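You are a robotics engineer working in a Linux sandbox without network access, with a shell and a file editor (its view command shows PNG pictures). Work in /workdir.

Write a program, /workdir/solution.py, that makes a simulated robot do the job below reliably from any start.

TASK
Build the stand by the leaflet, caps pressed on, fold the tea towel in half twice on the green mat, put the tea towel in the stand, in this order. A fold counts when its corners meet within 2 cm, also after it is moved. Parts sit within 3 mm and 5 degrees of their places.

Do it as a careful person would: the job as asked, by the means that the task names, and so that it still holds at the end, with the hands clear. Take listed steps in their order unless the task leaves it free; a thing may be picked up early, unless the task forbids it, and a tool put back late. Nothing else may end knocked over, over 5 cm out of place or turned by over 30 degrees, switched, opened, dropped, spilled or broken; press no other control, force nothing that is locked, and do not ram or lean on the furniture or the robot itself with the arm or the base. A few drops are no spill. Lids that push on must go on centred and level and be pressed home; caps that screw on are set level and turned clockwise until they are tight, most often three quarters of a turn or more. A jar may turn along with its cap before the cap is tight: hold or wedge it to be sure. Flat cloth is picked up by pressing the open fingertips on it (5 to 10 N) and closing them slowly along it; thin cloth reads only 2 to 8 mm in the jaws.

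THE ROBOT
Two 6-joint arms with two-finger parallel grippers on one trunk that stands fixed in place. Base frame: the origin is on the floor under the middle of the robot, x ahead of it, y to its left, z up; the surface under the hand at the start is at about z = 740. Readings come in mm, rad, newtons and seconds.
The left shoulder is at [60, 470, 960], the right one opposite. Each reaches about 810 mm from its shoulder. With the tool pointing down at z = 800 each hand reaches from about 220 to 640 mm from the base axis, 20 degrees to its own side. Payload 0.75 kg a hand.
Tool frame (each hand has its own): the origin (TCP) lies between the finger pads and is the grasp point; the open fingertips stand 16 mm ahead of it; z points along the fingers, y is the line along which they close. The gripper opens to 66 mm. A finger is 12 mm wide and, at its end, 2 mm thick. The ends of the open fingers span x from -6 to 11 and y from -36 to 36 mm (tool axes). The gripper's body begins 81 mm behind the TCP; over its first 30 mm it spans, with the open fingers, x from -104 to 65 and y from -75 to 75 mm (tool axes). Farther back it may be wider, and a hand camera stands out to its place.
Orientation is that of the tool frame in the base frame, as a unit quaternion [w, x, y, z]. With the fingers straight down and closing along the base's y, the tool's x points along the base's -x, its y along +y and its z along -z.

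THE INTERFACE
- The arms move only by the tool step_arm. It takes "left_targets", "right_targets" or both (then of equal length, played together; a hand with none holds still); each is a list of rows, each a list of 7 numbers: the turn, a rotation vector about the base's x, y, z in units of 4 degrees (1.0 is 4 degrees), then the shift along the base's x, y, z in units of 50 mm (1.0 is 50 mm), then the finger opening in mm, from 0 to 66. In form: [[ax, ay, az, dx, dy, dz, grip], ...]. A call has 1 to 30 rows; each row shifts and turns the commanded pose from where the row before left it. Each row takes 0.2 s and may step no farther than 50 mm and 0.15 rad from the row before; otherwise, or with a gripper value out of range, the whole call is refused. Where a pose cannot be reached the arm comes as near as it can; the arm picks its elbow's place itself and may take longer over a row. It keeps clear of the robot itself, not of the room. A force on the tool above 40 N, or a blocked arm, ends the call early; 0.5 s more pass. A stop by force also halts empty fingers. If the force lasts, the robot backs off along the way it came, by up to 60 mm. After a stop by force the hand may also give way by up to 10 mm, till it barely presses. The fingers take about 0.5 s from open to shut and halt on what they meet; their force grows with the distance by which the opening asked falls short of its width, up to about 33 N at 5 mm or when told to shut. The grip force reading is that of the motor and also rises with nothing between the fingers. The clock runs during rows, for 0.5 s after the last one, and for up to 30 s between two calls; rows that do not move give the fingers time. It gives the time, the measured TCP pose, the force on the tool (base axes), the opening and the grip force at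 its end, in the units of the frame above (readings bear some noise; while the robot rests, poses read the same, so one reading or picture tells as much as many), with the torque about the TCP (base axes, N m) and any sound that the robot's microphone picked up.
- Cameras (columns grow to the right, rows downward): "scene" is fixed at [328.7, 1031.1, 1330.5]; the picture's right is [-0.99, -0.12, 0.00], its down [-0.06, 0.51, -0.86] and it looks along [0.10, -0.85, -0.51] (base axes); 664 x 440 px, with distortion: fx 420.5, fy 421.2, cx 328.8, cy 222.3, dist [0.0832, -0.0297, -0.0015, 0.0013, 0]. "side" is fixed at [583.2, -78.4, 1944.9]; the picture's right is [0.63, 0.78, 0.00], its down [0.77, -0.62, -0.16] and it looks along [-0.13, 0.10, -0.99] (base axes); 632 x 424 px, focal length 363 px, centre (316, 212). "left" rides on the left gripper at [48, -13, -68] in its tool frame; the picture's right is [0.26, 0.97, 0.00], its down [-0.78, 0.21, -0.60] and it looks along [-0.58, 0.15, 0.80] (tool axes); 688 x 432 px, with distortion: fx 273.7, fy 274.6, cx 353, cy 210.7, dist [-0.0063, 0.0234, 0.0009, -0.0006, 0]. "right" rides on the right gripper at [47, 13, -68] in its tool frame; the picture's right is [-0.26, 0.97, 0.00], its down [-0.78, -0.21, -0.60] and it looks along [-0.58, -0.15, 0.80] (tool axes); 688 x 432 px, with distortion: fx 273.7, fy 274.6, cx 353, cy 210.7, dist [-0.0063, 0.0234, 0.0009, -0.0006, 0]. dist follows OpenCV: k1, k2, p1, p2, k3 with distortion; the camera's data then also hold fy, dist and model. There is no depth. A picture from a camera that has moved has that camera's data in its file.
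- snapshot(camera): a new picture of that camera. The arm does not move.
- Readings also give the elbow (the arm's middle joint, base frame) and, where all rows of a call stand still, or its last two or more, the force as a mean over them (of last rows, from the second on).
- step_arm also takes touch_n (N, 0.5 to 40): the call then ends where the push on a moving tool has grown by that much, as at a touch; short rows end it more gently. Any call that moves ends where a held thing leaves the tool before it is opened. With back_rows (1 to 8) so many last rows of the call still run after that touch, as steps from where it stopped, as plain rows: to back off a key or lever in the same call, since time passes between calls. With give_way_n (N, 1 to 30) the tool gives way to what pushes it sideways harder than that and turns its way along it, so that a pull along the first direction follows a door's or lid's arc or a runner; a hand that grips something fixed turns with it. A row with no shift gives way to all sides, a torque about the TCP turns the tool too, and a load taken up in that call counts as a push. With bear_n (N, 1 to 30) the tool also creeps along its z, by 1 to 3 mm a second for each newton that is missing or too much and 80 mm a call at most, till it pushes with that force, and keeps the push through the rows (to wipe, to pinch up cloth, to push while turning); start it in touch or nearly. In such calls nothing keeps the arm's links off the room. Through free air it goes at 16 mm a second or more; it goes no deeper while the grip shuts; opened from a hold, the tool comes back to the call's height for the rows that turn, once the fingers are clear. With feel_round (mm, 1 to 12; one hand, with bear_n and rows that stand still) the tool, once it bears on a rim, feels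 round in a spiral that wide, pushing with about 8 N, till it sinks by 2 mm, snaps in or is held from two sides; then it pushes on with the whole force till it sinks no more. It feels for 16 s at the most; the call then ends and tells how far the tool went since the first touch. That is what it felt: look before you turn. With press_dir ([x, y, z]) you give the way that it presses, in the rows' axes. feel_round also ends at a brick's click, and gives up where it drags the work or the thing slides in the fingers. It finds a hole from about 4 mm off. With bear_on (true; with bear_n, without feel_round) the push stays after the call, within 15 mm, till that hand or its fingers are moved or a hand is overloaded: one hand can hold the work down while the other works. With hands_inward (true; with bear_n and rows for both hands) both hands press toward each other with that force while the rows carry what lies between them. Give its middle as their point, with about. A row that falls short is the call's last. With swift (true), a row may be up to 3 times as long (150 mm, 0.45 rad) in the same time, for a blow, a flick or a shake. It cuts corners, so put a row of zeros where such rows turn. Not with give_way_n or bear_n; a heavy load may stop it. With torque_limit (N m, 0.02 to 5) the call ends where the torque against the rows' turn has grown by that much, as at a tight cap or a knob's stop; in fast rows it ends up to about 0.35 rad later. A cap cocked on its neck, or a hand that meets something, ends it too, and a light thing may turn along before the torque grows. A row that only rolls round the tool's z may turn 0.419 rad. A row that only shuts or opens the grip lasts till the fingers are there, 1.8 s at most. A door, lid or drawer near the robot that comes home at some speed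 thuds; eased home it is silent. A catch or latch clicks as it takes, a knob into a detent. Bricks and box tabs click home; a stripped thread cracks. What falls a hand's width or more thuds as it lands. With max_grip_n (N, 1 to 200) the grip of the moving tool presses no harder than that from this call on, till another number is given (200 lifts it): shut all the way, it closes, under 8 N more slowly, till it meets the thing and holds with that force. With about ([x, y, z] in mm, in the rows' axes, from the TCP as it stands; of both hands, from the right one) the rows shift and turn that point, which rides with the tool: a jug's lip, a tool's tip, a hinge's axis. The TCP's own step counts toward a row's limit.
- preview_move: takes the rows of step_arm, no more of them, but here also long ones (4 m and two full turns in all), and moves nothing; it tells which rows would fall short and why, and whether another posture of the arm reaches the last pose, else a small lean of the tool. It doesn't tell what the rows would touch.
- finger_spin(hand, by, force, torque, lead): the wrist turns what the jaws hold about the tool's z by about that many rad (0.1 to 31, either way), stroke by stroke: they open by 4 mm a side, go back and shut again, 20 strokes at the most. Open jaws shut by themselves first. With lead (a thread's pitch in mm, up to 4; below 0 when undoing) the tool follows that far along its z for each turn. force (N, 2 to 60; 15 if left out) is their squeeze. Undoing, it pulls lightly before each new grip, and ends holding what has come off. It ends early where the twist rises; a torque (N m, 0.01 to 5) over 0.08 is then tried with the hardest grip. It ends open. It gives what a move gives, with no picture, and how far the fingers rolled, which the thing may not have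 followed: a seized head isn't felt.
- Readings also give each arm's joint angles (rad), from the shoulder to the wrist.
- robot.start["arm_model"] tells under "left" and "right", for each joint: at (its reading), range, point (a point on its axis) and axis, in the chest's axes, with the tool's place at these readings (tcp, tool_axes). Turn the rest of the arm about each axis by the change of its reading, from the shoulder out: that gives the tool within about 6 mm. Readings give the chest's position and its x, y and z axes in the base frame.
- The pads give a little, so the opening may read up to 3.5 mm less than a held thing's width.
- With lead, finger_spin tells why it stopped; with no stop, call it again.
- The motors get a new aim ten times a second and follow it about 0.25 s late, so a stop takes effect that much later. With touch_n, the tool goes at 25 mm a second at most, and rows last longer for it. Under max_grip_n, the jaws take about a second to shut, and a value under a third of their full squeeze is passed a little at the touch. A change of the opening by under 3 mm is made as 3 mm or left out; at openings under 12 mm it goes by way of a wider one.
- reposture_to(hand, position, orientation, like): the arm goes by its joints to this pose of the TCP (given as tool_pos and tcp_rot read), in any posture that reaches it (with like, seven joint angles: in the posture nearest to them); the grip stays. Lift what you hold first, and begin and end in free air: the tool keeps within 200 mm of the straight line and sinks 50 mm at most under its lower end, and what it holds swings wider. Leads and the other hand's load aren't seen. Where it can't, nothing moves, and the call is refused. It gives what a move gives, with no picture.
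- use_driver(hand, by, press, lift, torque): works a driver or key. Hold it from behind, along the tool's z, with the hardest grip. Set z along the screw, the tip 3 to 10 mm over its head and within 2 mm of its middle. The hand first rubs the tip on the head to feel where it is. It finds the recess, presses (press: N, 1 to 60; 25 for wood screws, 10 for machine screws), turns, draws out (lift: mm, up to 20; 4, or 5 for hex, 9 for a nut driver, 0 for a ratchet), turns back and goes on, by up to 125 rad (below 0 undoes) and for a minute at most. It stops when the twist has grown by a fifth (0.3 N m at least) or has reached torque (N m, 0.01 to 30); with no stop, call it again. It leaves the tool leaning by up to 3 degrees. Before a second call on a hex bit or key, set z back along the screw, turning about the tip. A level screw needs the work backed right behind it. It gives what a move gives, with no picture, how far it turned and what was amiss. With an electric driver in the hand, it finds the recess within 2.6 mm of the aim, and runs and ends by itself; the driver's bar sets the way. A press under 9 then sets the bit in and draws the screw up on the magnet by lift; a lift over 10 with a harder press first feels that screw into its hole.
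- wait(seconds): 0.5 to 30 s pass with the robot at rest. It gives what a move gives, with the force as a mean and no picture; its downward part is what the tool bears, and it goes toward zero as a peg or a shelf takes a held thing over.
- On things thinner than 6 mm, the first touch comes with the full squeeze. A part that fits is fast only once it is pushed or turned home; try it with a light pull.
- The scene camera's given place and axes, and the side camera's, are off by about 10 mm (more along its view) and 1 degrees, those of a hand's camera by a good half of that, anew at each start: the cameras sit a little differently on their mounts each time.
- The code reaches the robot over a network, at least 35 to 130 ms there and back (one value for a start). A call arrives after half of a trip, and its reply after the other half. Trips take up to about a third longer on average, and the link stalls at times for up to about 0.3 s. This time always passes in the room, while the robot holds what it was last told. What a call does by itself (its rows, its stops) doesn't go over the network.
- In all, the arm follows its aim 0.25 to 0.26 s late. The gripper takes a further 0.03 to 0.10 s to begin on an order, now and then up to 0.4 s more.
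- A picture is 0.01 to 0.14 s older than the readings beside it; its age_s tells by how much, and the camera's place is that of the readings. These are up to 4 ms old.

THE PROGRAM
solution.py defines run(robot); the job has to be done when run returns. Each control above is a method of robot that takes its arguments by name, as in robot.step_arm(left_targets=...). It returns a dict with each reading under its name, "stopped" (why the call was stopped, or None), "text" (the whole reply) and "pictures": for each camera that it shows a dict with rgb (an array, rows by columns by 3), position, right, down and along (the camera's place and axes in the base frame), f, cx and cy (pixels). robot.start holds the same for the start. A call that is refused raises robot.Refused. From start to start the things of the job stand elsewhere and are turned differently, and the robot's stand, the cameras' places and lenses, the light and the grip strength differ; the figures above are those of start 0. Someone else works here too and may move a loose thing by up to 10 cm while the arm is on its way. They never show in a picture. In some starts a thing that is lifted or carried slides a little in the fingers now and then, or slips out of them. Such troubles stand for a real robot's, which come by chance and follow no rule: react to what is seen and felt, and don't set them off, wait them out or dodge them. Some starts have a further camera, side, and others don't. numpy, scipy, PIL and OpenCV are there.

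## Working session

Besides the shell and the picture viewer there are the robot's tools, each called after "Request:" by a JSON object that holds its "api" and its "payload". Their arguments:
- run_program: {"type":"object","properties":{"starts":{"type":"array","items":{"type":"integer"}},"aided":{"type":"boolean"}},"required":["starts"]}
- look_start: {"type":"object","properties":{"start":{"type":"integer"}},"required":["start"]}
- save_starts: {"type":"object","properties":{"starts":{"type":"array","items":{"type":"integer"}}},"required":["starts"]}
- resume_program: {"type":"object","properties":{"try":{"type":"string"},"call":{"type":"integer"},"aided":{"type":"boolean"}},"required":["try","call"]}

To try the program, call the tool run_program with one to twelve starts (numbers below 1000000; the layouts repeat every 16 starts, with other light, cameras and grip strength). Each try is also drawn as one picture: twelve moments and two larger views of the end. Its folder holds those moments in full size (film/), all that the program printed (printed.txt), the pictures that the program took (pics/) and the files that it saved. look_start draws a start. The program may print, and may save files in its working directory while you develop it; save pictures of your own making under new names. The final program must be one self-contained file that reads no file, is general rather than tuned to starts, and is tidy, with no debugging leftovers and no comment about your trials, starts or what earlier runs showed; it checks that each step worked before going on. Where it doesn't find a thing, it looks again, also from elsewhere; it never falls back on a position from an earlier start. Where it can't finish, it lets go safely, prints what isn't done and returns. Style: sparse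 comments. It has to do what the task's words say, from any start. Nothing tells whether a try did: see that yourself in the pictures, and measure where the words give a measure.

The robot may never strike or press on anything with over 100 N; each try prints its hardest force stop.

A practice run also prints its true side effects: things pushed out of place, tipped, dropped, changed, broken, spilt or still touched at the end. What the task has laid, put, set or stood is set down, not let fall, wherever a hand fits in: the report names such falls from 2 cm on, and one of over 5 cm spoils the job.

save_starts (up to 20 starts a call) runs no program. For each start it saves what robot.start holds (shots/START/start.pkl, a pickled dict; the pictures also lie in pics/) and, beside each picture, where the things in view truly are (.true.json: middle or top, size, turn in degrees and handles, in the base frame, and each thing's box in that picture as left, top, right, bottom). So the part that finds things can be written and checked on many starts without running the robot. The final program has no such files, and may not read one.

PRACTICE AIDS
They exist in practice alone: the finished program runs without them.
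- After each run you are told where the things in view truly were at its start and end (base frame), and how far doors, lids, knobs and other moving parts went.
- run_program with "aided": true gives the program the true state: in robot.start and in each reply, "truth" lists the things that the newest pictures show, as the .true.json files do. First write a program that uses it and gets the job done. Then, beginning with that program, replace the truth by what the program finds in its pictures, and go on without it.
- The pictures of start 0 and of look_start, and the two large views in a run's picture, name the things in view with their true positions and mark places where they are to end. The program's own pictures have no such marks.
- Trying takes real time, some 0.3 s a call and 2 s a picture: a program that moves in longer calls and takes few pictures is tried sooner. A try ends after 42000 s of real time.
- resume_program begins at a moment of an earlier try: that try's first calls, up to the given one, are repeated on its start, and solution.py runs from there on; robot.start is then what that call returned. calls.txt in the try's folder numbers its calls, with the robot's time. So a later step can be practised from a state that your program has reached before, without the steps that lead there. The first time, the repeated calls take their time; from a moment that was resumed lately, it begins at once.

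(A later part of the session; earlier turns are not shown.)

```bash
cd /workdir && cat dev/devtools.py dev/e29.py dev/e26.py dev/e24.py dev/e25.py dev/t30.py dev/t28.py dev/lg.sh; ./dev/lg.sh "." 056 2>/dev/null | head -5; cat runs/056_start9/log.txt | cut -c1-220
```

```text
def load_cal(rig, run):
    with open(f'/workdir/runs/{run}/log.pkl', 'rb') as f:
        while True:
            try: e = pickle.load(f)
            except Exception: break
            if e[0] == 'shot':
                arm = getattr(rig, e[3]); arm.errors = e[5]; arm.mount = e[6]
    for arm in rig.arms: arm.goal = arm.pose

def watch(rig, arm, target, heading, distance, tilt):
    rig.travel(arm, view_pose(arm, target, heading, distance, 10, tilt), opening=66)
    rig.watcher = arm.name

def peek(rig, tag, cams=('scene',)):
    cams = ([rig.watcher] if getattr(rig, 'watcher', None) else []) + list(cams)
    for c in cams:
        r = rig.robot.snapshot(camera=c); rig.calls += 1
        keep('peek', tag, c, r['pictures'][c]['rgb'])
    rig.truth = r.get('truth')
    for t in rig.truth or []:
        if t['name'] == 'tea towel':
            c = np.array(t['own_corners'])
            f = lambda v: str(np.round(v).astype(int).tolist()).replace(' ', '')
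            say('PEEK', rig.calls, tag, f(c), 'gaps', f(c[3] - c[0]), f(c[2] - c[1]), *(['second', f(c[0] - c[1]), f(c[3] - c[2]), 'worst', round(max(norm(a - b) for a in c for b in c))] if norm(c[0] - c[1]) < 100 else []))
            return np.array(t['own_corners'])

def rest_pose(arm):
    return tool_pose(arm.shoulder + [260, 0, 40], 0)

def resumed(robot, s, cal):
    now = robot.start
    class R:
        start = pickle.load(open(f'/workdir/shots/{s}/start.pkl', 'rb'))
    rig = Rig(R); rig.robot = robot
    rig.note(robot.wait(seconds=0.5)); load_cal(rig, cal)
    for arm in rig.arms:
        arm.aim = arm.read.copy()
        arm.grip = 0 if arm.opening < 12 else min(66, arm.opening)
    return rig

def run_number():
    import os
    return int(os.path.basename(os.getcwd()).split('_')[0])

def log_of(run):
    out = []
    with open(f'/workdir/runs/{run}/log.pkl', 'rb') as f:
        while True:
            try: out.append(pickle.load(f))
            except Exception: return out

def resumed_job(cls, robot, runs, built=None):
    """runs: the chain of runs; the first holds the calibration."""
    class R:
        start = pickle.load(open(f'/workdir/shots/{int(runs[0].split("start")[1]) % 16}/start.pkl', 'rb'))
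    job = cls(R); job.robot = robot
    job.note(robot.wait(seconds=0.5)); load_cal(job, runs[0])
    E = log_of(runs[0])
    for arm in job.arms:
        arm.aim = arm.read.copy(); arm.grip = 0 if arm.opening < 25 else min(66, arm.opening)
        o, arm.opening = arm.opening, 66
        balance(arm, [Shot(e[4], arm) for e in E if e[0] == 'shot' and e[2] == 'cal' and e[3] == arm.name], MIDDLE); arm.opening = o
    E = [e for run in runs for e in log_of(run) if e[0] == 'stand' and (built is None or e[3] <= built)]
    job.stand, job.built = E[-1][2], LEAFLET[:E[-1][3]]
    job.board = raised(job.stand @ frame([0, -190, 0]), TABLE - BASE)
    for arm in job.arms: job.resync(arm, raised(arm.pose, 5))
    return job

def resumed_cloth(cls, robot, run):
    class R:
        start = pickle.load(open(f'/workdir/shots/{int(run.split("start")[1]) % 16}/start.pkl', 'rb'))
    job = cls(R); job.robot = robot
    job.note(robot.wait(seconds=0.5)); load_cal(job, run)
    E = [e for e in log_of(run) if e[0] == 'shot']
    now = {arm: arm.opening for arm in job.arms}
    for arm in job.arms: arm.opening = 66
    get = lambda tag: [Shot(e[4], getattr(job, e[3])) for e in E if e[2] == tag]
    for arm in job.arms: balance(arm, get('cal'), MIDDLE)
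    job.mat = find_mat(get('cal'))
    job.stand, _ = find_stand([s for s in get('survey') if s.arm is job.right][:2], *RIGHT_SIDE)
    for arm in job.arms:
        arm.opening = now[arm]
        arm.aim = arm.read.copy(); arm.grip = 0 if arm.opening < 25 else min(66, arm.opening)
        job.resync(arm, raised(arm.pose, 5))
    return job
SOURCES = {12: '044_start12', 5: '044_start5', 9: '045_start9', 2: '045_start2', 7: '045_start7'}
VARIANTS = {}
def source():
    import os
    return SOURCES[int(os.path.basename(os.getcwd()).split('start')[1].split('_')[0])]
def run(robot):
    try:
        P.update(VARIANTS.get(run_number(), {})); say(P)
        job = resumed_cloth(Folder, robot, source())
        edge = [e for e in log_of(source()) if e[0] == 'edge'][-1][1]
        peek(job, 'start')
        end, side = job.fold_across(edge)
        job.look(job.right, apply(end, [-80, 0, 0]), 0.5, 300, 13, 25, 'folded'); job.rest(job.right)
        say('FOLD2 done', job.calls); keep('end', end, side)
    except Exception:
        say(traceback.format_exc())
def run(robot):
    try:
        job = Folder(robot)
        job.prepare()
        job.park_board(job.survey_stand())
        job.rest(job.right)
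        edge = job.fold_lengthwise()
        for arm in job.arms:
            job.look(arm, apply(edge, [-40, arm.side * 170, 0]), 0, 260, 13, 12, 'strip')
            job.rest(arm)
        say('FOLD1 done', job.calls); keep('edge', edge)
    except Exception:
        say(traceback.format_exc())
def run(robot):
    try:
        job = Builder(robot)
        job.prepare()
        job.survey_slats()
        shots = job.survey_stand()
        job.measure_stand()
        job.park_board(shots)
        job.measure_stand()
        for bar, spot in LEAFLET:
            job.add(bar, spot)
        for y in (-DOWEL_Y, DOWEL_Y):
            say('CAP START', job.calls)
            job.add_cap(y)
    except Exception:
        say(traceback.format_exc())
def run(robot):
    import os
    try:
        s = int(os.getcwd().split('start')[-1])
        job = resumed_job(Builder, robot, [f'032_start{s}'], {0: 2, 12: 8, 3: 8}[s])
        job.measure_stand()
        for bar, spot in LEAFLET[len(job.built):][:1]:
            job.add(bar, spot)
        if s:
            for y in (-DOWEL_Y, DOWEL_Y):
                say('CAP START', job.calls)
                job.add_cap(y)
    except Exception:
        say(traceback.format_exc())
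from lib import *
# scene peeks cropped round the mat, plus hand shots with given tags
r=sys.argv[1]; skip=sys.argv[2].split(',') if len(sys.argv)>2 else []
P,L=peeks(r); g=P[0].astype(int); m=(g[...,1]>1.3*g[...,0])&(g[...,1]>1.15*g[...,2])&(g[...,1]>40); y,x=np.median(np.argwhere(m),0).astype(int)
x=int(np.clip(x,150,P[0].shape[1]-150)); y=int(np.clip(y,150,P[0].shape[0]-80))
ims=[cv2.resize(p[y-150:y+80,x-150:x+150],None,fx=1.25,fy=1.25,interpolation=cv2.INTER_CUBIC) for p,l in zip(P,L) if l not in skip]; lab=[l for l in L if l not in skip]
for s in shots(r,tint=False):
    if len(sys.argv)>3 and s.tag in sys.argv[3].split(','): ims.append(s.rgb[:287,165:540]); lab.append(s.tag+' '+s.arm.name)
grid(ims,cols=4,labels=lab)
from lib import *
tags=sys.argv[1].split(','); ims=[];lab=[]
for r in sys.argv[2:]:
    E=records(r,'peek')
    for t in tags:
        Q=[e for e in E if e[1]==t and e[2]!='scene']
        if Q: ims.append(cv2.resize(Q[-1][3][0:190,230:480],None,fx=1.5,fy=1.5,interpolation=cv2.INTER_CUBIC))
        else: ims.append(np.zeros((10,10,3),np.uint8))
        lab.append(r+' '+t)
grid(ims,cols=len(tags),labels=lab)
#!/bin/bash
pat=$1; shift
for r in "$@"; do for d in /workdir/runs/${r}*; do echo "== $(basename $d)"; grep -E "$pat|Error|Trouble|STOP" $d/log.txt | cut -c1-200; done; done
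== 056_start9
{'aside': 12, 'ahead': 18, 'roll': 15, 'depth': 7.5, 'scoop2': 36, 'hem2': 28, 'aside2': 12, 'pitch2': 32, 'open2': 50, 'lift2': 245, 'lead2': 2, 'taut2': 8}
PEEK 4 start [[483,217,741],[465,-183,741],[467,-184,743],[479,209,743]] gaps [-4,-8,2] [2,-1,2]
   slide [-4.57 -4.09  0.  ] [ 2.29 -3.63  0.  ] [1.6  0.41 1.26] [-0.68  3.95  5.07]
PEEK 13 turned [[411,211,741],[650,-75,741],[656,-72,742],[408,201,743]] gaps [-3,-10,2] [6,3,1]
{'aside': 12, 'ahead': 18, 'roll': 15, 'depth': 7.5, 'scoop2': 36, 'hem2': 28, 'aside2': 12, 'pitch2': 32, 'open2': 50, 'lift2': 245, 'lead2': 2, 'taut2': 8}
PEEK 4 start [[483,217,741],[465,-183,741],[467,-184,743],[479,209,743]] gaps [-4,-8,2] [2,-1,2]
   slide [-4.57 -4.09  0.  ] [ 2.29 -3.63  0.  ] [1.6  0.41 1.26] [-0.68  3.95  5.07]
PEEK 13 turned [[411,211,741],[650,-75,741],[656,-72,742],[408,201,743]] gaps [-3,-10,2] [6,3,1]
   shot 15 left end t 256.4 [350.68 159.35 915.32]
END left [407.46 207.57 741.  ] 123.0 0.77
PEEK 16 end [[411,211,741],[650,-75,741],[656,-72,742],[408,201,743]] gaps [-3,-10,2] [6,3,1]
      settle [-0.65  0.27  0.12  0.13 -0.11  0.29]
   on end [-0.21 -0.56  1.5 ] [1.57 2.01 3.05]
PEEK 22 onend [[415,208,741],[650,-75,741],[655,-71,742],[412,200,744]] gaps [-3,-8,3] [5,4,1]
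SCOOP [ 2.4  -7.4   4.9  15.1   0.15 -0.73  1.33] [ 2.4   1.6   8.6   5.5  -2.28  8.42  2.78]
PEEK 25 scooped [[429,187,756],[645,-75,741],[649,-70,742],[423,182,757]] gaps [-6,-5,1] [4,5,1]
PEEK 28 lifted [[424,184,997],[564,18,741],[569,22,742],[419,179,998]] gaps [-5,-5,1] [5,4,1]
   shot 31 left far t 281.2 [445.68 115.98 906.63]
   shot 32 right far t 281.2 [355.96  53.17 909.84]
PEEK 33 far [[461,127,902],[564,18,741],[568,22,742],[455,122,903]] gaps [-6,-5,1] [4,4,1]
FAR [571.13  16.74 741.  ] 7.5 0.74 [249.19  99.33   0.  ]
   shot 35 left far t 284.4 [510.32  58.49 803.36]
   shot 36 right far t 284.4 [433.46 -20.04 807.22]
PEEK 37 far [[526,70,798],[564,18,741],[568,22,742],[520,64,800]] gaps [-6,-6,2] [4,4,1] second [-38,52,57] [-48,42,58] worst 87
FAR [565.37  14.92 741.  ] 9.0 0.88 [247.58  93.51   0.  ]
Traceback (most recent call last):
  File "solution.py", line 1850, in run
    end, side = job.fold_across(edge)
                ~~~~~~~~~~~~~~~^^^^^^
  File "solution.py", line 1739, in fold_across
    self.move_together(both(far, (-4, 20), (0, 10)), speed=60)
    ~~~~~~~~~~~~~~~~~~^^^^^^^^^^^^^^^^^^^^^^^^^^^^^^^^^^^^^^^^
  File "solution.py", line 332, in move_together
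    stopped = self.follow(paths, speed, **options)
  File "solution.py", line 293, in follow
    raise Trouble(f'the {arm.name} arm cannot reach {pose[:3, 3].round()}')
<run_path>.Trouble: the left arm cannot reach [535.  36. 772.]
```

```bash
cd /workdir/dev && cat lib.py && cat > t31.py <<'EOF'
from lib import *
import pickle
S=pickle.load(open('/workdir/shots/9/start.pkl','rb'))
L,R=Arm('left',S),Arm('right',S)
np.set_printoptions(precision=2,suppress=True,linewidth=200)
def show(arm,p,h,pitch):
    p=np.array(p,float)
    pose=over(arm,p,rad(h),rad(pitch))
    print(arm.name,p,h,pitch,'dist',round(norm(p[:2]-arm.shoulder[:2])),'margin %.2f'%arm.margin(pose),'q',arm.ik(pose),'roll %.0f'%deg(np.arcsin(pose[2,1])), 'tilt %.0f'%deg(np.arccos(-pose[2,2])))
for p in ([535,36,751],[520,50,745],[500,70,745],[480,90,745]):
    for pitch in (32,20,10): show(L,p,-138,pitch)
for p in ([460,-55,745],[430,-20,745]):
    for pitch in (32,40): show(R,p,42,pitch)
EOF
python3 t31.py
```

```text
import sys,glob,types,pickle,numpy as np,cv2
sol=types.ModuleType('sol'); sys.modules['sol']=sol
exec(compile(''.join(open(f).read() for f in sorted(glob.glob('/workdir/src/*.py'))),'/workdir/dev/_all.py','exec'),sol.__dict__)
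open('/workdir/dev/_all.py','w').write(''.join(open(f).read() for f in sorted(glob.glob('/workdir/src/*.py'))))
from sol import *
np.set_printoptions(precision=2,suppress=True,linewidth=200)
def start(s): return pickle.load(open(f'/workdir/shots/{s%16}/start.pkl','rb'))
def rundir(r): return glob.glob(f'/workdir/runs/{r}')[0] if '/' not in r else r
def records(r,kind=None):
    out=[]
    with open(rundir(r)+'/log.pkl','rb') as f:
        while True:
            try: e=pickle.load(f)
            except Exception: break
            if kind is None or e[0]==kind: out.append(e)
    return out
_S0=None
_T={}
def tints(r):
    if r not in _T:
        S=shots(r,'cal',False); _T[r]={}
        for h in ('left','right'):
            Q=[s for s in S if s.arm.name==h]
            if Q:
                for s in Q: s.arm=Q[0].arm
                balance(Q[0].arm,Q,np.array([430,0,741.])); _T[r][h]=Q[0].arm.tint
    return _T[r]
PAL=np.array([[0,0,0],[70,70,70],[255,0,0],[0,200,220],[0,130,0],[220,160,60],[255,255,255]],np.uint8)
def shots(r,tag=None,tint=True):
    global _S0
    _S0=_S0 or start(0); out=[]
    E=records(r,'shot'); last={e[3]:e[5] for e in E}
    for _,n,t,h,pic,err,mount,op,truth in E:
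        if not err.any(): err=last[h]
        if tag is not None and not t.startswith(tag): continue
        a=Arm(h,_S0); a.errors=err; a.mount=mount; a.opening=op
        a.tint=tints(r).get(h,a.tint) if tint else a.tint
        s=Shot(pic,a); s.tag=t; s.n=n; s.truth=truth; out.append(s)
    return out
def grid(ims,fn='/workdir/view/a.png',cols=2,scale=1,labels=None):
    ims=[np.ascontiguousarray(i if i.ndim==3 else np.dstack([i]*3)) for i in ims]
    if scale!=1: ims=[cv2.resize(i,None,fx=scale,fy=scale,interpolation=cv2.INTER_AREA if scale<1 else cv2.INTER_CUBIC) for i in ims]
    H=max(i.shape[0] for i in ims);W=max(i.shape[1] for i in ims)
    out=np.zeros((H*((len(ims)+cols-1)//cols),W*min(cols,len(ims)),3),np.uint8)
    for k,i in enumerate(ims):
        y,x=k//cols*H,k%cols*W; out[y:y+i.shape[0],x:x+i.shape[1]]=i
        if labels: cv2.putText(out,str(labels[k]),(x+3,y+14),0,0.5,(255,255,0),1)
    cv2.imwrite(fn,out[:,:,::-1])
def dots(im,uv,c=(0,255,0),r=1):
    for u in np.reshape(uv,(-1,2)):
        if np.abs(u).max()<3000: cv2.circle(im,(int(round(u[0]*16)),int(round(u[1]*16))),int(r*16),c,-1,cv2.LINE_AA,4)
def truth_things(s):
    import json
    seen={}
    for f in glob.glob(f'/workdir/shots/{s%16}/pics/*.true.json'):
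        for t in json.load(open(f))['things']: seen[(t['name'],tuple(t.get('centre',t.get('top'))))]=t
    return list(seen.values())
def overlay(s,things):
    im=s.rgb.copy()
    for t in things:
        if 'centre' not in t or 'yaw' not in t: continue
        T=frame(t['centre'],rz(rad(t['yaw'])))
        if 'slat' in t['name'] and 'board' not in t['name']:
            L=t['size'][0]/2; dots(im,s.project(apply(T,[[a*L,b*9,5.5] for a in(-1,1) for b in (-1,1)]+[[L-10,0,5.5],[10-L,0,5.5]])),(255,0,255))
        if t['name']=='stand':
            dots(im,s.project(apply(T,[[a*113,b*143,-27.5] for a in(-1,1) for b in (-1,1)]+[[a*100,b*130,z] for a in(-1,1) for b in (-1,1) for z in (-27.5,39.5)])),(0,0,255))
        if t['name']=='dowel cap': dots(im,s.project(apply(T,[[0,0,9.5]])),(0,255,0))
    return im
def peeks(r,cam='scene',box=None): 
    E=[e for e in records(r,'peek') if e[2]==cam]
    return [e[3] if box is None else e[3][box[1]:box[3],box[0]:box[2]] for e in E],[e[1] for e in E]
def draw_fit(im,shape,pose,s):
    c,m,p=edge_profiles(shape,pose,s,4)
    if not len(c): return im
    o,w=edge_offsets(c,0.8); good=(np.abs(o)<1)&(w>0.4); k=im.shape[1]/s.rgb.shape[1]
    uv=(s.project(apply(pose,p))+0.5)*k-0.5
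    dots(im,uv[good],(0,255,0),0.8); dots(im,uv[~good],(255,0,255),0.8); return im
def xyy(p): return np.r_[p[:3,3],deg(bearing(p[:3,0]))]
left [535.  36. 751.] -138 32 dist 643 margin 0.12 q [-0.54  1.05  1.06 -0.98  0.83  2.68] roll 38 tilt 46
left [535.  36. 751.] -138 20 dist 643 margin 0.13 q [-0.62  1.04  0.95 -0.53  0.85  2.16] roll 26 tilt 31
left [535.  36. 751.] -138 10 dist 643 margin 0.13 q [-0.69  1.04  0.92 -0.26  0.85  1.89] roll 22 tilt 23
left [520.  50. 745.] -138 32 dist 623 margin 0.13 q [-0.54  1.04  1.05 -0.84  0.91  2.51] roll 30 tilt 41
left [520.  50. 745.] -138 20 dist 623 margin 0.14 q [-0.62  1.03  0.95 -0.48  0.94  2.09] roll 20 tilt 27
left [520.  50. 745.] -138 10 dist 623 margin 0.13 q [-0.69  1.04  0.91 -0.23  0.96  1.86] roll 16 tilt 18
left [500.  70. 745.] -138 32 dist 595 margin 0.13 q [-0.54  1.04  0.99 -0.68  1.09  2.27] roll 18 tilt 35
left [500.  70. 745.] -138 20 dist 595 margin 0.12 q [-0.62  1.05  0.89 -0.4   1.14  1.98] roll 10 tilt 21
left [500.  70. 745.] -138 10 dist 595 margin 0.14 q [-0.68  1.03  0.9  -0.2   1.11  1.82] roll 8 tilt 12
left [480.  90. 745.] -138 32 dist 566 margin 0.12 q [-0.54  1.05  0.96 -0.59  1.24  2.13] roll 8 tilt 32
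left [480.  90. 745.] -138 20 dist 566 margin 0.12 q [-0.62  1.05  0.89 -0.36  1.27  1.92] roll 2 tilt 20
left [480.  90. 745.] -138 10 dist 566 margin 0.13 q [-0.68  1.04  0.88 -0.18  1.25  1.79] roll 0 tilt 10
right [460. -55. 745.] 42 32 dist 576 margin 0.12 q [ 0.82  0.76  1.56 -0.17  0.27  0.24] roll 0 tilt 32
right [460. -55. 745.] 42 40 dist 576 margin -0.09 q [ 0.82  0.74  1.68 -1.19  0.06  1.26] roll 0 tilt 40
right [430. -20. 745.] 42 32 dist 583 margin 0.16 q [ 0.92  0.78  1.52 -0.33  0.31  0.47] roll 0 tilt 32
right [430. -20. 745.] 42 40 dist 583 margin -0.02 q [ 0.93  0.76  1.64 -1.18  0.13  1.32] roll 0 tilt 40
```

```bash
cd /workdir/dev && cat > t32.py <<'EOF'
from lib import *
import matplotlib
EOF
python3 t32.py 2>&1 | tail -1; cat > t32.py <<'EOF'
from lib import *
ims=[]
for s in range(16):
    T=truth_things(s)
    if s==0:
        for t in T:
            if 'slat' not in t['name']: print({k:v for k,v in t.items() if k!='box'})
    im=np.full((300,420,3),255,np.uint8)
    px=lambda p:(np.c_[210-p[:,1]*0.3,290-(p[:,0]-50)*0.33]*16).astype(np.int32)
    line=[]
    for t in T:
        if 'centre' not in t or 'size' not in t: continue
        if 'slat' in t['name'] or 'cap' in t['name']: continue
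        F=frame(t['centre'],rz(rad(t.get('yaw',0)))); a,b=t['size'][0]/2,t['size'][1]/2
        col={'stand':(0,0,255),'tea towel':(255,0,0)}.get(t['name'],(0,130,0) if 'mat' in t['name'] else (0,0,0))
        cv2.polylines(im,[px(apply(F,[[a,b,0],[-a,b,0],[-a,-b,0],[a,-b,0]]))],True,col,1,cv2.LINE_AA,4)
        if t['name']!='tea towel': line.append('%s(%d,%d,%d)'%(t['name'][:9],*t['centre'][:2],t.get('yaw',0)))
    for y in (470,-470):
        an=np.linspace(-1.57,1.57,50)
        cv2.polylines(im,[px(np.c_[60+595*np.cos(an),y+595*np.sin(an)])],False,(200,200,200),1,cv2.LINE_AA,4)
    cv2.putText(im,str(s),(5,20),0,0.6,(0,0,0),1)
    ims.append(im); print(s,*sorted(line))
grid(ims,cols=4,scale=0.9)
EOF
python3 t32.py
```

```text
ModuleNotFoundError: No module named 'matplotlib'
{'name': 'stand', 'centre': [499.0, -344.0, 779.0], 'size': [226.0, 286.0, 79.0], 'yaw': -98.0, 'tilt': 0, 'foot_top_z': [740.0, 819.0]}
{'name': 'price board', 'centre': [499.0, -344.0, 778.0], 'size': [220.0, 18.0, 53.0], 'yaw': -98.0, 'tilt': 0, 'foot_top_z': [752.0, 805.0]}
{'name': 'dowel cap', 'centre': [514.0, 295.0, 758.0], 'size': [24.0, 24.0, 19.0], 'yaw': -160.0, 'tilt': 0, 'foot_top_z': [749.0, 768.0]}
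{'name': 'dowel cap', 'centre': [628.0, 310.0, 758.0], 'size': [24.0, 24.0, 19.0], 'yaw': -46.0, 'tilt': 0, 'foot_top_z': [749.0, 768.0]}
{'name': 'tea towel', 'centre': [433.0, 32.0, 741.0], 'corners': [[262.0, -134.0, 733.0], [532.0, -190.0, 741.0], [599.0, 205.0, 741.0], [327.0, 261.0, 741.0]], 'top_z': 742.0, 'own_corners': [[327.0, 261.0, 741.0], [262.0, -134.0, 733.0], [532.0, -190.0, 741.0], [599.0, 205.0, 741.0]], 'lies_open': 1.0}
{'name': 'green mat', 'top': [485.0, 30.0, 740.0], 'size': [480.0, 340.0], 'yaw': -90.0}
{'name': 'stand', 'top': [499.0, -344.0, 752.0], 'size': [180.0, 240.0], 'yaw': -98.0}
0 price boa(499,-344,-98) stand(499,-344,-98)
1 price boa(416,-447,-88) stand(416,-447,-88)
2 price boa(503,-452,-92) stand(503,-452,-92)
3 price boa(405,-316,-94) stand(405,-316,-94)
4 price boa(430,-313,-94) stand(430,-313,-94)
5 price boa(500,-488,-97) stand(500,-488,-97)
6 price boa(431,-323,-76) stand(431,-323,-76)
7 price boa(449,-460,-70) stand(449,-460,-70)
8 price boa(429,-386,-69) stand(429,-386,-69)
9 price boa(501,-383,-77) stand(501,-383,-77)
10 price boa(441,-409,-89) stand(441,-409,-89)
11 price boa(446,-311,-92) stand(446,-311,-92)
12 price boa(481,-457,-79) stand(481,-457,-79)
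13 price boa(410,-343,-89) stand(410,-343,-89)
14 price boa(426,-362,-79) stand(426,-362,-79)
15 price boa(499,-368,-113) stand(499,-368,-113)
```

```bash
cd /workdir/dev && cat > t33.py <<'EOF'
from lib import *
import json
names=set()
for s in range(16):
    for t in truth_things(s): names.add((t['name'],tuple(sorted(t))))
for n in names: print(n)
for r in ('047_start9','056_start9'):
    E=records(r,'shot')
    for t in E[-1][-1] or []:
        if t['name']=='tea towel': print(r,t)
ims=[]
for s in range(16):
    S=start(s); p=S['pictures']['scene']
    # orthophoto from the scene camera
    C=camera_pose(p); x,y=np.meshgrid(np.arange(850,150,-3.0),np.arange(650,-650,-3.0),indexing='ij')
    l=apply(inverse(C),np.stack([x,y,0*x+740],-1).reshape(-1,3))
    K=np.array([[p['f'],0,p['cx']],[0,p.get('fy',p['f']),p['cy']],[0,0,1]])
    uv=cv2.projectPoints(l,np.zeros(3),np.zeros(3),K,np.array(p.get('dist',np.zeros(5)),float))[0].reshape(*x.shape,2)
    im=cv2.remap(p['rgb'],uv.astype(np.float32),None,cv2.INTER_LINEAR)
    for sy in (470,-470):
        an=np.linspace(-1.57,1.57,60); q=np.c_[(650-(sy+595*np.sin(an)))/3,(850-60-595*np.cos(an))/3].astype(np.int32)
        cv2.polylines(im,[q],False,(0,0,255),1)
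    ims.append(im)
grid(ims,cols=4,labels=list(range(16)),scale=0.92)
EOF
python3 t33.py
```

```text
('short slat', ('centre', 'foot_top_z', 'name', 'size', 'tilt', 'yaw'))
('long slat', ('box', 'centre', 'foot_top_z', 'name', 'size', 'tilt', 'yaw'))
('stand', ('box', 'centre', 'foot_top_z', 'name', 'size', 'tilt', 'yaw'))
('price board', ('box', 'centre', 'foot_top_z', 'name', 'size', 'tilt', 'yaw'))
('stand', ('name', 'size', 'top', 'yaw'))
('stand', ('centre', 'foot_top_z', 'name', 'size', 'tilt', 'yaw'))
('tea towel', ('box', 'centre', 'corners', 'lies_open', 'name', 'own_corners', 'top_z'))
('long slat', ('centre', 'foot_top_z', 'name', 'size', 'tilt', 'yaw'))
('price board', ('centre', 'foot_top_z', 'name', 'size', 'tilt', 'yaw'))
('green mat', ('name', 'size', 'top', 'yaw'))
('dowel cap', ('box', 'centre', 'foot_top_z', 'name', 'size', 'tilt', 'yaw'))
('slat board', ('box', 'centre', 'foot_top_z', 'name', 'size', 'tilt', 'yaw'))
('dowel cap', ('centre', 'foot_top_z', 'name', 'size', 'tilt', 'yaw'))
('tea towel', ('centre', 'corners', 'lies_open', 'name', 'own_corners', 'top_z'))
('short slat', ('box', 'centre', 'foot_top_z', 'name', 'size', 'tilt', 'yaw'))
047_start9 {'name': 'tea towel', 'centre': [505.0, -358.0, 761.0], 'corners': [[390.0, -356.0, 753.0], [463.0, -458.0, 753.0], [615.0, -385.0, 764.0], [560.0, -256.0, 768.0]], 'top_z': 805.0, 'own_corners': [[463.0, -458.0, 753.0], [445.0, -422.0, 753.0], [445.0, -437.0, 753.0], [460.0, -451.0, 753.0]], 'lies_open': 0.25}
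056_start9 {'name': 'tea towel', 'centre': [452.0, 53.0, 752.0], 'corners': [[345.0, 74.0, 768.0], [472.0, -69.0, 758.0], [568.0, 22.0, 742.0], [445.0, 172.0, 749.0]], 'top_z': 800.0, 'own_corners': [[526.0, 70.0, 798.0], [564.0, 18.0, 741.0], [568.0, 22.0, 742.0], [520.0, 64.0, 800.0]], 'lies_open': 0.27}
```

View /workdir/view/a.png

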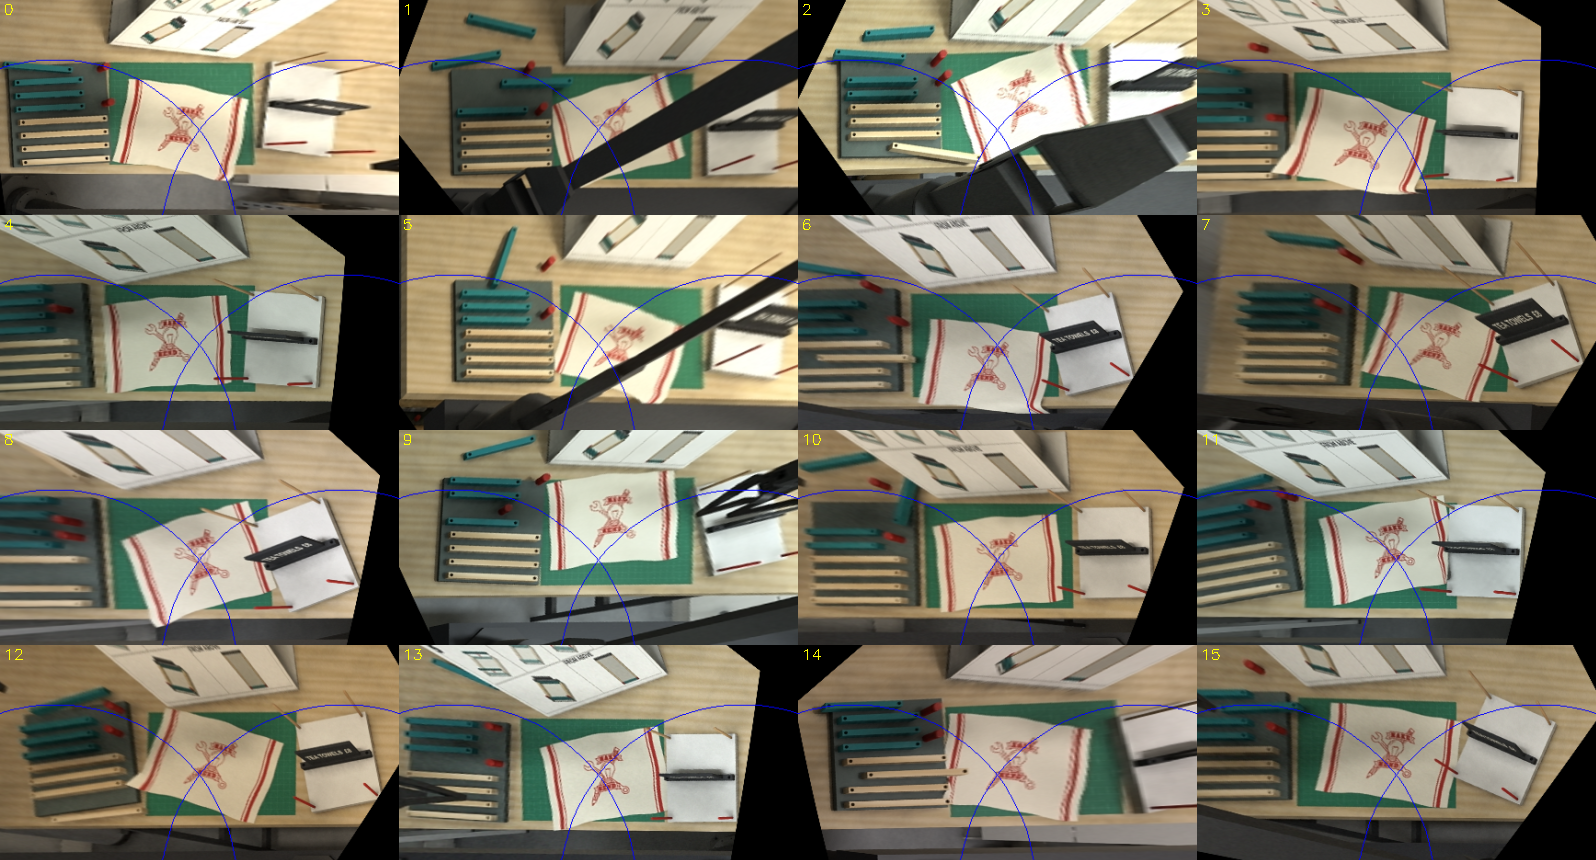

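```bash
cd /workdir && python3 - <<'EOF'
import re
p='src/h_towel.py'; s=open(p).read()
s=s.replace("pitch2=32, open2=50, lift2=245,","pitch2=32, pitch2l=28, open2=50, lift2=265,")
s=s.replace("rz(side * rad(45)))","rz(side * rad(47)))")
s=s.replace("""        pitch, hem, aside = rad(P['pitch2']), P['hem2'], HALF_WIDTH - P['aside2']
""","""        pitches = {arm: rad(P['pitch2l'] if arm is lead else P['pitch2']) for arm in self.arms}
        hem, aside = P['hem2'], HALF_WIDTH - P['aside2']
""")
s=s.replace("heading(arm, at), pitch) for x, height in stops]","heading(arm, at), pitches[arm]) for x, height in stops]")
s=s.replace("heading(arm, near), pitch) for arm in self.arms},","heading(arm, near), pitches[arm]) for arm in self.arms},")
s=s.replace("both(near, (2 * hem, 120), (2 * hem, P['lift2']))","both(near, (2 * hem, 120), (hem - 5, P['lift2']))")
s=s.replace("far = near @ frame([245, 0, 0])\n        self.move_together(both(far, (-180, 175)), speed=80)","far = near @ frame([187, 0, 0])\n        self.move_together(both(far, (-165, 178)), speed=80)")
open(p,'w').write(s)
EOF
python3 dev/build.py dev/devtools.py dev/e29.py
```

```text
(no output)
```

Request:
{"api": "resume_program", "payload": {"try": "045_start9", "call": 150, "aided": true}}

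```text
start 9: the program ran to its end; ended at 314 s after 51 calls; force stops 0; side effects: none; picture: runs/057_start9/film.png
truly, at the start (base frame, mm): stand middle [501.0, -383.0, 779.0], turned -77.0 degrees; long slat middle [338.0, 394.0, 754.0], turned -93.0 degrees; long slat middle [381.0, 392.0, 754.0], turned -93.0 degrees; long slat middle [423.0, 390.0, 754.0], turned -93.0 degrees; long slat middle [466.0, 388.0, 754.0], turned -93.0 degrees; short slat middle [511.0, 426.0, 754.0], turned -93.0 degrees; short slat middle [754.0, 363.0, 745.0], turned 103.0 degrees; short slat middle [596.0, 421.0, 754.0], turned -93.0 degrees; short slat middle [639.0, 419.0, 754.0], turned -93.0 degrees; price board middle [501.0, -383.0, 778.0], turned -77.0 degrees; dowel cap middle [548.0, 357.0, 758.0], turned 177.0 degrees; dowel cap middle [642.0, 241.0, 758.0], turned -170.0 degrees; tea towel middle [525.0, -4.0, 741.0], its own corners [[364.0, 190.0, 741.0], [401.0, -208.0, 741.0], [677.0, -194.0, 741.0], [640.0, 206.0, 741.0]], 100% lying open; green mat top [485.0, -20.0, 740.0], turned -90.0 degrees; stand top [501.0, -383.0, 752.0], turned -77.0 degrees; slat board middle [488.0, 387.0, 744.0], turned -93.0 degrees
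truly, at the end (base frame, mm): stand middle [501.0, -383.0, 779.0], turned -77.0 degrees; long slat middle [338.0, 394.0, 754.0], turned -93.0 degrees; long slat middle [381.0, 392.0, 754.0], turned -93.0 degrees; long slat middle [423.0, 390.0, 754.0], turned -93.0 degrees; long slat middle [466.0, 388.0, 754.0], turned -93.0 degrees; short slat middle [511.0, 426.0, 754.0], turned -93.0 degrees; short slat middle [754.0, 363.0, 745.0], turned 103.0 degrees; short slat middle [596.0, 421.0, 754.0], turned -93.0 degrees; short slat middle [639.0, 419.0, 754.0], turned -93.0 degrees; price board middle [543.0, -570.0, 766.0], turned -168.0 degrees; dowel cap middle [548.0, 357.0, 758.0], turned 177.0 degrees; dowel cap middle [642.0, 241.0, 758.0], turned -170.0 degrees; tea towel middle [426.0, 87.0, 745.0], its own corners [[533.0, 58.0, 747.0], [531.0, 53.0, 741.0], [537.0, 55.0, 743.0], [529.0, 52.0, 745.0]], 27% lying open; green mat top [485.0, -20.0, 740.0], turned -90.0 degrees; stand top [501.0, -383.0, 752.0], turned -77.0 degrees; slat board middle [488.0, 387.0, 744.0], turned -93.0 degrees
```

```bash
cd /workdir/dev && tail -n +3 ../runs/057_start9/log.txt | grep -v shot | cut -c1-200 && python3 t30.py 057_start9 start,end,onend folded,far
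```

```text
   slide [-4.63 -3.3   0.  ] [ 0.76 -4.01  0.  ] [2.25 0.11 1.3 ] [-0.15  4.45  5.44]
PEEK 13 turned [[408,207,741],[651,-71,741],[658,-66,742],[403,198,743]] gaps [-5,-9,2] [7,5,1]
END left [402.81 205.53 741.  ] 125.0 0.68
PEEK 16 end [[408,207,741],[651,-71,741],[658,-66,742],[403,198,743]] gaps [-5,-9,2] [7,5,1]
      settle [ 2.35 -0.13  1.6  -0.34 -0.36  0.16] [ 0.5  -0.28  1.39 -0.09 -0.33 -0.1 ]
      settle [-1.17  0.45 -0.6   0.16  0.4  -0.29]
   on end [ 1.14 -0.41  1.39] [0.07 1.28 2.94]
PEEK 23 onend [[410,207,741],[651,-71,741],[657,-65,742],[405,199,745]] gaps [-5,-8,4] [6,6,1]
SCOOP [ 2.4  -4.8   5.4  16.2   1.94  1.02  0.91] [ 3.3   0.6   7.1   5.7  -7.34 11.02  3.01]
PEEK 26 scooped [[424,187,757],[643,-71,741],[648,-66,742],[418,181,757]] gaps [-6,-6,0] [5,5,1]
PEEK 29 lifted [[402,214,1017],[529,57,741],[535,62,742],[396,208,1017]] gaps [-6,-6,0] [6,5,1]
PEEK 34 far [[427,179,903],[529,57,741],[535,63,742],[421,174,902]] gaps [-6,-5,-1] [6,6,1]
FAR [537.42  58.23 741.  ] 6.0 0.8 [197.87  91.78   0.  ]
PEEK 38 far [[499,110,801],[529,57,741],[535,63,742],[494,104,801]] gaps [-5,-6,0] [6,6,1] second [-30,53,60] [-41,41,59] worst 85
FAR [531.73  56.21 741.  ] 9.0 0.88 [196.26  85.95   0.  ]
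   pinned [-25.33  47.53  11.07  16.72] [-27.43 -53.33   8.31   0.28]
PEEK 41 laid [[517,80,758],[527,59,741],[533,61,742],[511,75,762]] gaps [-6,-5,4] [6,2,1] second [-10,21,17] [-22,14,20] worst 33
PEEK 44 opened [[529,68,756],[531,52,741],[537,53,742],[529,52,746]] gaps [0,-16,-10] [6,1,1] second [-2,16,15] [-8,-1,4] worst 22
PEEK 48 fold2 [[533,58,747],[531,53,741],[537,55,743],[529,52,745]] gaps [-4,-6,-2] [6,2,2] second [2,5,6] [-8,-3,2] worst 9
FOLD2 [[-0.0, 2.0, 6.0], [2.0, -3.0, 0.0], [5.0, 3.0, 2.0], [1.0, -5.0, 4.0]]
FOLD2 done 51
```

View /workdir/view/a.png

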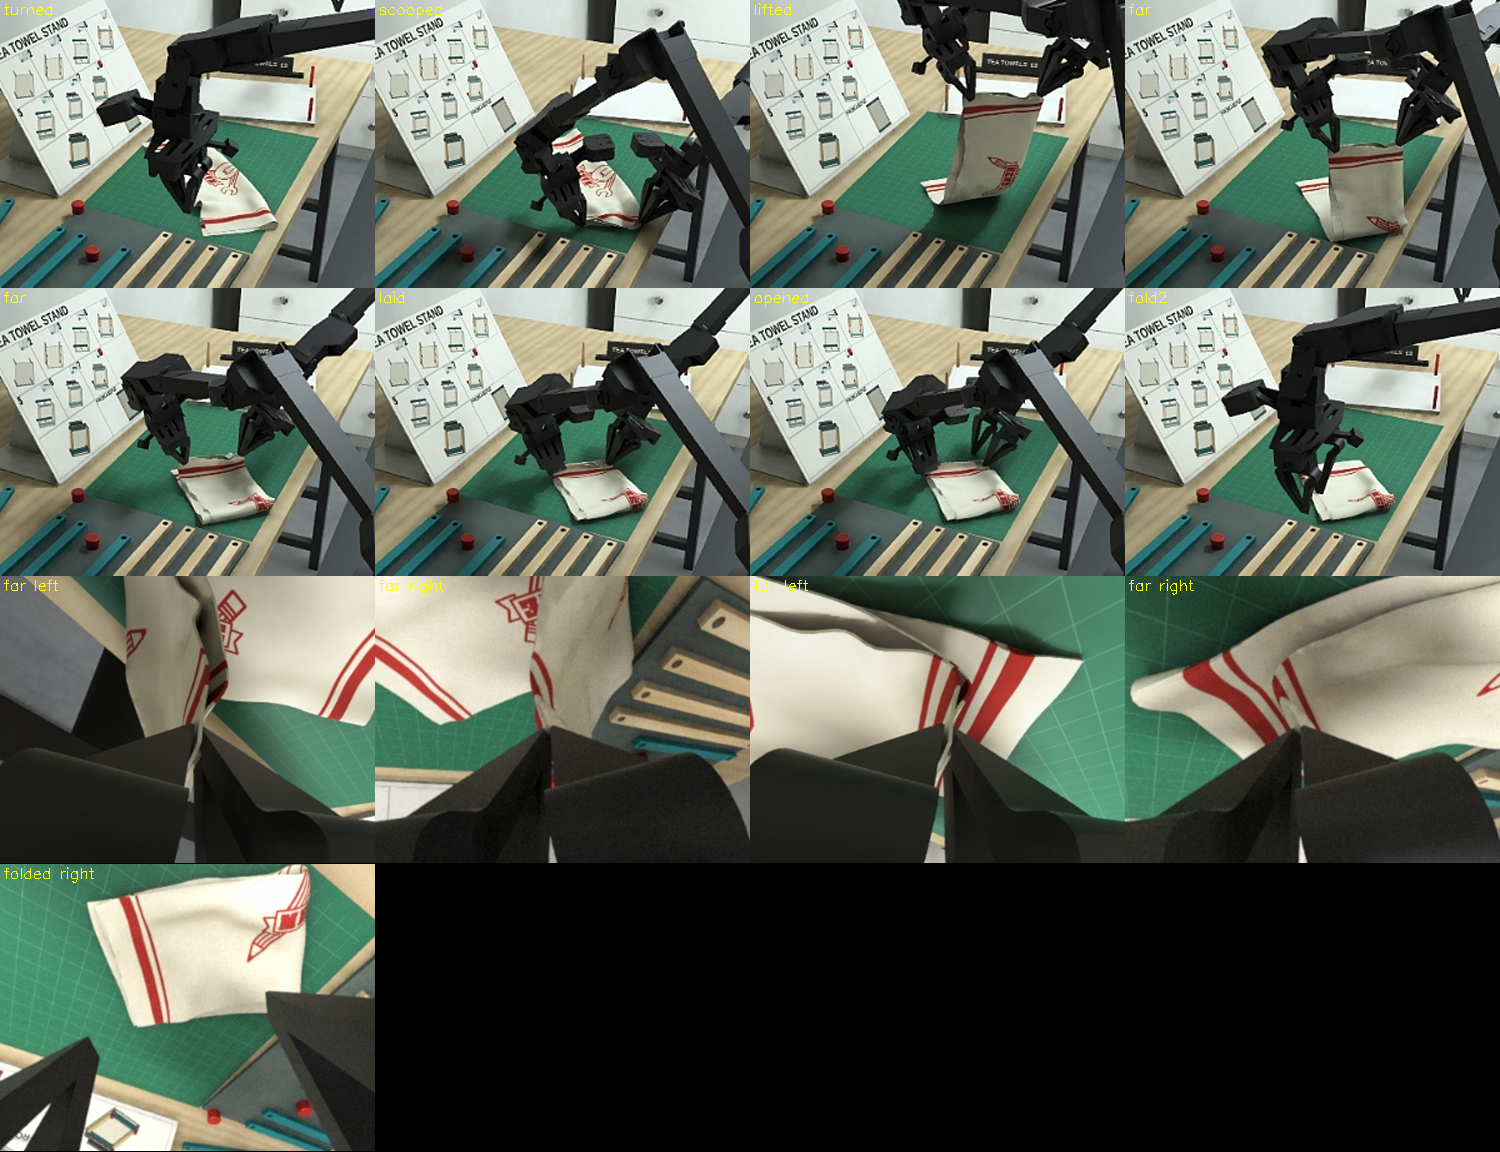

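Request:
{"api": "resume_program", "payload": {"try": "044_start12", "call": 144, "aided": true}}

```text
start 12: the program ran to its end; ended at 280 s after 30 calls; force stops 0; side effects: tea towel is still touched; picture: runs/058_start12/film.png
truly, at the start (base frame, mm): stand middle [481.0, -457.0, 779.0], turned -79.0 degrees; long slat middle [315.0, 302.0, 745.0], turned 96.0 degrees; long slat middle [391.0, 348.0, 754.0], turned -82.0 degrees; long slat middle [434.0, 354.0, 754.0], turned -82.0 degrees; long slat middle [476.0, 360.0, 754.0], turned -82.0 degrees; short slat middle [513.0, 406.0, 754.0], turned -82.0 degrees; short slat middle [555.0, 412.0, 754.0], turned -82.0 degrees; short slat middle [597.0, 418.0, 754.0], turned -82.0 degrees; short slat middle [680.0, 393.0, 751.0], turned -69.0 degrees; price board middle [481.0, -457.0, 778.0], turned -79.0 degrees; dowel cap middle [575.0, 238.0, 758.0], turned -51.0 degrees; dowel cap middle [651.0, 239.0, 758.0], turned 46.0 degrees; tea towel middle [481.0, -37.0, 741.0], its own corners [[408.0, 201.0, 757.0], [288.0, -178.0, 741.0], [550.0, -270.0, 741.0], [668.0, 111.0, 741.0]], 100% lying open; green mat top [485.0, -70.0, 740.0], turned -90.0 degrees; stand top [481.0, -457.0, 752.0], turned -79.0 degrees; slat board middle [497.0, 363.0, 744.0], turned -82.0 degrees
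truly, at the end (base frame, mm): stand middle [481.0, -457.0, 779.0], turned -79.0 degrees; long slat middle [315.0, 302.0, 745.0], turned 96.0 degrees; long slat middle [391.0, 348.0, 754.0], turned -82.0 degrees; long slat middle [434.0, 354.0, 754.0], turned -82.0 degrees; long slat middle [476.0, 360.0, 754.0], turned -82.0 degrees; short slat middle [513.0, 406.0, 754.0], turned -82.0 degrees; short slat middle [555.0, 412.0, 754.0], turned -82.0 degrees; short slat middle [597.0, 418.0, 754.0], turned -82.0 degrees; short slat middle [680.0, 393.0, 751.0], turned -69.0 degrees; price board middle [514.0, -644.0, 766.0], turned -169.0 degrees; dowel cap middle [575.0, 238.0, 758.0], turned -51.0 degrees; dowel cap middle [651.0, 239.0, 758.0], turned 46.0 degrees; tea towel middle [479.0, -46.0, 744.0], its own corners [[661.0, 48.0, 743.0], [406.0, -208.0, 754.0], [418.0, -198.0, 765.0], [660.0, 40.0, 743.0]], 49% lying open; green mat top [485.0, -70.0, 740.0], turned -90.0 degrees; stand top [481.0, -457.0, 752.0], turned -79.0 degrees; stand leaflet middle [792.0, -97.0, 873.0], turned -82.0 degrees
```

Request:
{"api": "resume_program", "payload": {"try": "045_start7", "call": 144, "aided": true}}

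```text
start 7: the program ran to its end; ended at 262 s after 18 calls; force stops 0; side effects: none; picture: runs/059_start7/film.png
truly, at the start (base frame, mm): stand middle [449.0, -460.0, 779.0], turned -70.0 degrees; long slat middle [282.0, 308.0, 754.0], turned -89.0 degrees; long slat middle [325.0, 309.0, 754.0], turned -89.0 degrees; long slat middle [368.0, 309.0, 754.0], turned -89.0 degrees; long slat middle [411.0, 310.0, 754.0], turned -89.0 degrees; short slat middle [453.0, 350.0, 754.0], turned -89.0 degrees; short slat middle [496.0, 351.0, 754.0], turned -89.0 degrees; short slat middle [539.0, 351.0, 754.0], turned -89.0 degrees; short slat middle [745.0, 324.0, 745.0], turned -96.0 degrees; price board middle [449.0, -460.0, 778.0], turned -70.0 degrees; dowel cap middle [508.0, 181.0, 758.0], turned -2.0 degrees; dowel cap middle [688.0, 157.0, 749.0], turned 123.0 degrees; tea towel middle [411.0, -118.0, 741.0], its own corners [[320.0, 117.0, 741.0], [229.0, -273.0, 741.0], [496.0, -346.0, 741.0], [588.0, 44.0, 741.0]], 100% lying open; green mat top [435.0, -120.0, 740.0], turned -90.0 degrees; stand top [449.0, -460.0, 752.0], turned -70.0 degrees; slat board middle [432.0, 310.0, 744.0], turned -89.0 degrees
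truly, at the end (base frame, mm): stand middle [449.0, -460.0, 779.0], turned -70.0 degrees; long slat middle [282.0, 308.0, 754.0], turned -89.0 degrees; long slat middle [325.0, 309.0, 754.0], turned -89.0 degrees; long slat middle [368.0, 309.0, 754.0], turned -89.0 degrees; long slat middle [411.0, 310.0, 754.0], turned -89.0 degrees; short slat middle [453.0, 350.0, 754.0], turned -89.0 degrees; short slat middle [496.0, 351.0, 754.0], turned -89.0 degrees; short slat middle [539.0, 351.0, 754.0], turned -89.0 degrees; short slat middle [745.0, 324.0, 745.0], turned -96.0 degrees; price board middle [515.0, -639.0, 766.0], turned 20.0 degrees; dowel cap middle [508.0, 181.0, 758.0], turned -2.0 degrees; dowel cap middle [688.0, 157.0, 749.0], turned 123.0 degrees; tea towel middle [430.0, -75.0, 743.0], its own corners [[622.0, 23.0, 741.0], [352.0, -246.0, 741.0], [354.0, -250.0, 743.0], [615.0, 12.0, 742.0]], 52% lying open; green mat top [435.0, -120.0, 740.0], turned -90.0 degrees; stand top [449.0, -460.0, 752.0], turned -70.0 degrees; stand leaflet middle [756.0, -125.0, 873.0], turned -94.0 degrees
```

```bash
cd /workdir/dev; ./lg.sh "slide|turned|END|SCOOP|FAR|pinned|fold2|FOLD2" 058 059
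```

```text
== 058_start12
   slide [0.13 5.74 0.  ] [-3.47  4.02  0.  ] [-0.54 -4.65  6.86] [ 0.47 -0.55 -0.67]
PEEK 13 turned [[661,48,743],[405,-219,741],[410,-220,742],[660,40,743]] gaps [-1,-8,0] [5,-1,1]
END right [ 399.29 -227.84  741.  ] -125.0 0.61
SCOOP [ 0.6   0.5  -9.5   4.1  -6.26 -8.84  0.81] [ 1.7  -6.4  -6.   13.    0.66 -0.32 -1.23]
   STOP stopped in row 3 (left hand): the held thing left the tool; the commanded pose is now the measured one []
    raise Trouble(f'a move was stopped: {stopped}')
<run_path>.Trouble: a move was stopped: stopped in row 3 (left hand): the held thing left the tool; the commanded pose is now the measured one
== 059_start7
   slide [1.67 4.6  0.  ] [-3.76  2.62  0.  ] [-1.67 -4.55  3.96] [0.95 0.44 0.71]
PEEK 13 turned [[622,23,741],[352,-246,741],[354,-250,743],[615,12,742]] gaps [-7,-11,1] [2,-4,2]
END right [ 349.08 -253.25  741.  ] -125.0 0.86
    raise Trouble(f'the {arm.name} arm cannot reach {pose[:3, 3].round()}')
<run_path>.Trouble: the left arm cannot reach [ 254. -173.  772.]
```

```bash
cd /workdir/dev && grep -v shot ../runs/058_start12/log.txt | cut -c1-200 | sed -n 2,16p; cat > t34.py <<'EOF'
from lib import *
ims=[];lab=[]
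for r in sys.argv[2:]:
    for s in shots(r,tint=False):
        if s.tag in sys.argv[1].split(','): ims.append(s.rgb[:287,110:600]); lab.append(r+' '+s.tag+' '+s.arm.name)
grid(ims,cols=3,labels=lab)
EOF
python3 t34.py end 057_start9 058_start12 059_start7; cp ../view/a.png ../view/b.png; python3 t30.py 058_start12 start,end
```

```text
PEEK 4 start [[446,184,743],[456,-215,741],[460,-214,742],[451,179,743]] gaps [5,-5,0] [4,1,1]
   slide [0.13 5.74 0.  ] [-3.47  4.02  0.  ] [-0.54 -4.65  6.86] [ 0.47 -0.55 -0.67]
PEEK 13 turned [[661,48,743],[405,-219,741],[410,-220,742],[660,40,743]] gaps [-1,-8,0] [5,-1,1]
END right [ 399.29 -227.84  741.  ] -125.0 0.61
PEEK 16 end [[661,48,743],[405,-219,741],[410,-220,742],[660,40,743]] gaps [-1,-8,0] [5,-1,1]
      settle [-0.16  2.07 -1.66  0.22 -0.21  0.04]
      settle [-0.23 -1.28  2.57 -0.5  -0.08  0.08] [ 1.71  0.66  1.63  0.24 -0.06  0.03]
      settle [-0.4  -0.77  0.75 -0.19  0.05  0.03] [ 0.2   0.01  0.56  0.13  0.13 -0.18]
   on end [ 2.14 -2.75  2.17] [ 0.55  0.13 -0.8 ]
PEEK 24 onend [[661,48,743],[404,-219,741],[407,-221,742],[660,40,743]] gaps [-1,-8,0] [3,-2,1]
SCOOP [ 0.6   0.5  -9.5   4.1  -6.26 -8.84  0.81] [ 1.7  -6.4  -6.   13.    0.66 -0.32 -1.23]
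PEEK 27 scooped [[661,48,743],[417,-196,741],[420,-197,751],[660,40,743]] gaps [-1,-8,0] [3,-1,10]
   STOP stopped in row 3 (left hand): the held thing left the tool; the commanded pose is now the measured one []
Traceback (most recent call last):
  File "solution.py", line 1851, in run
```

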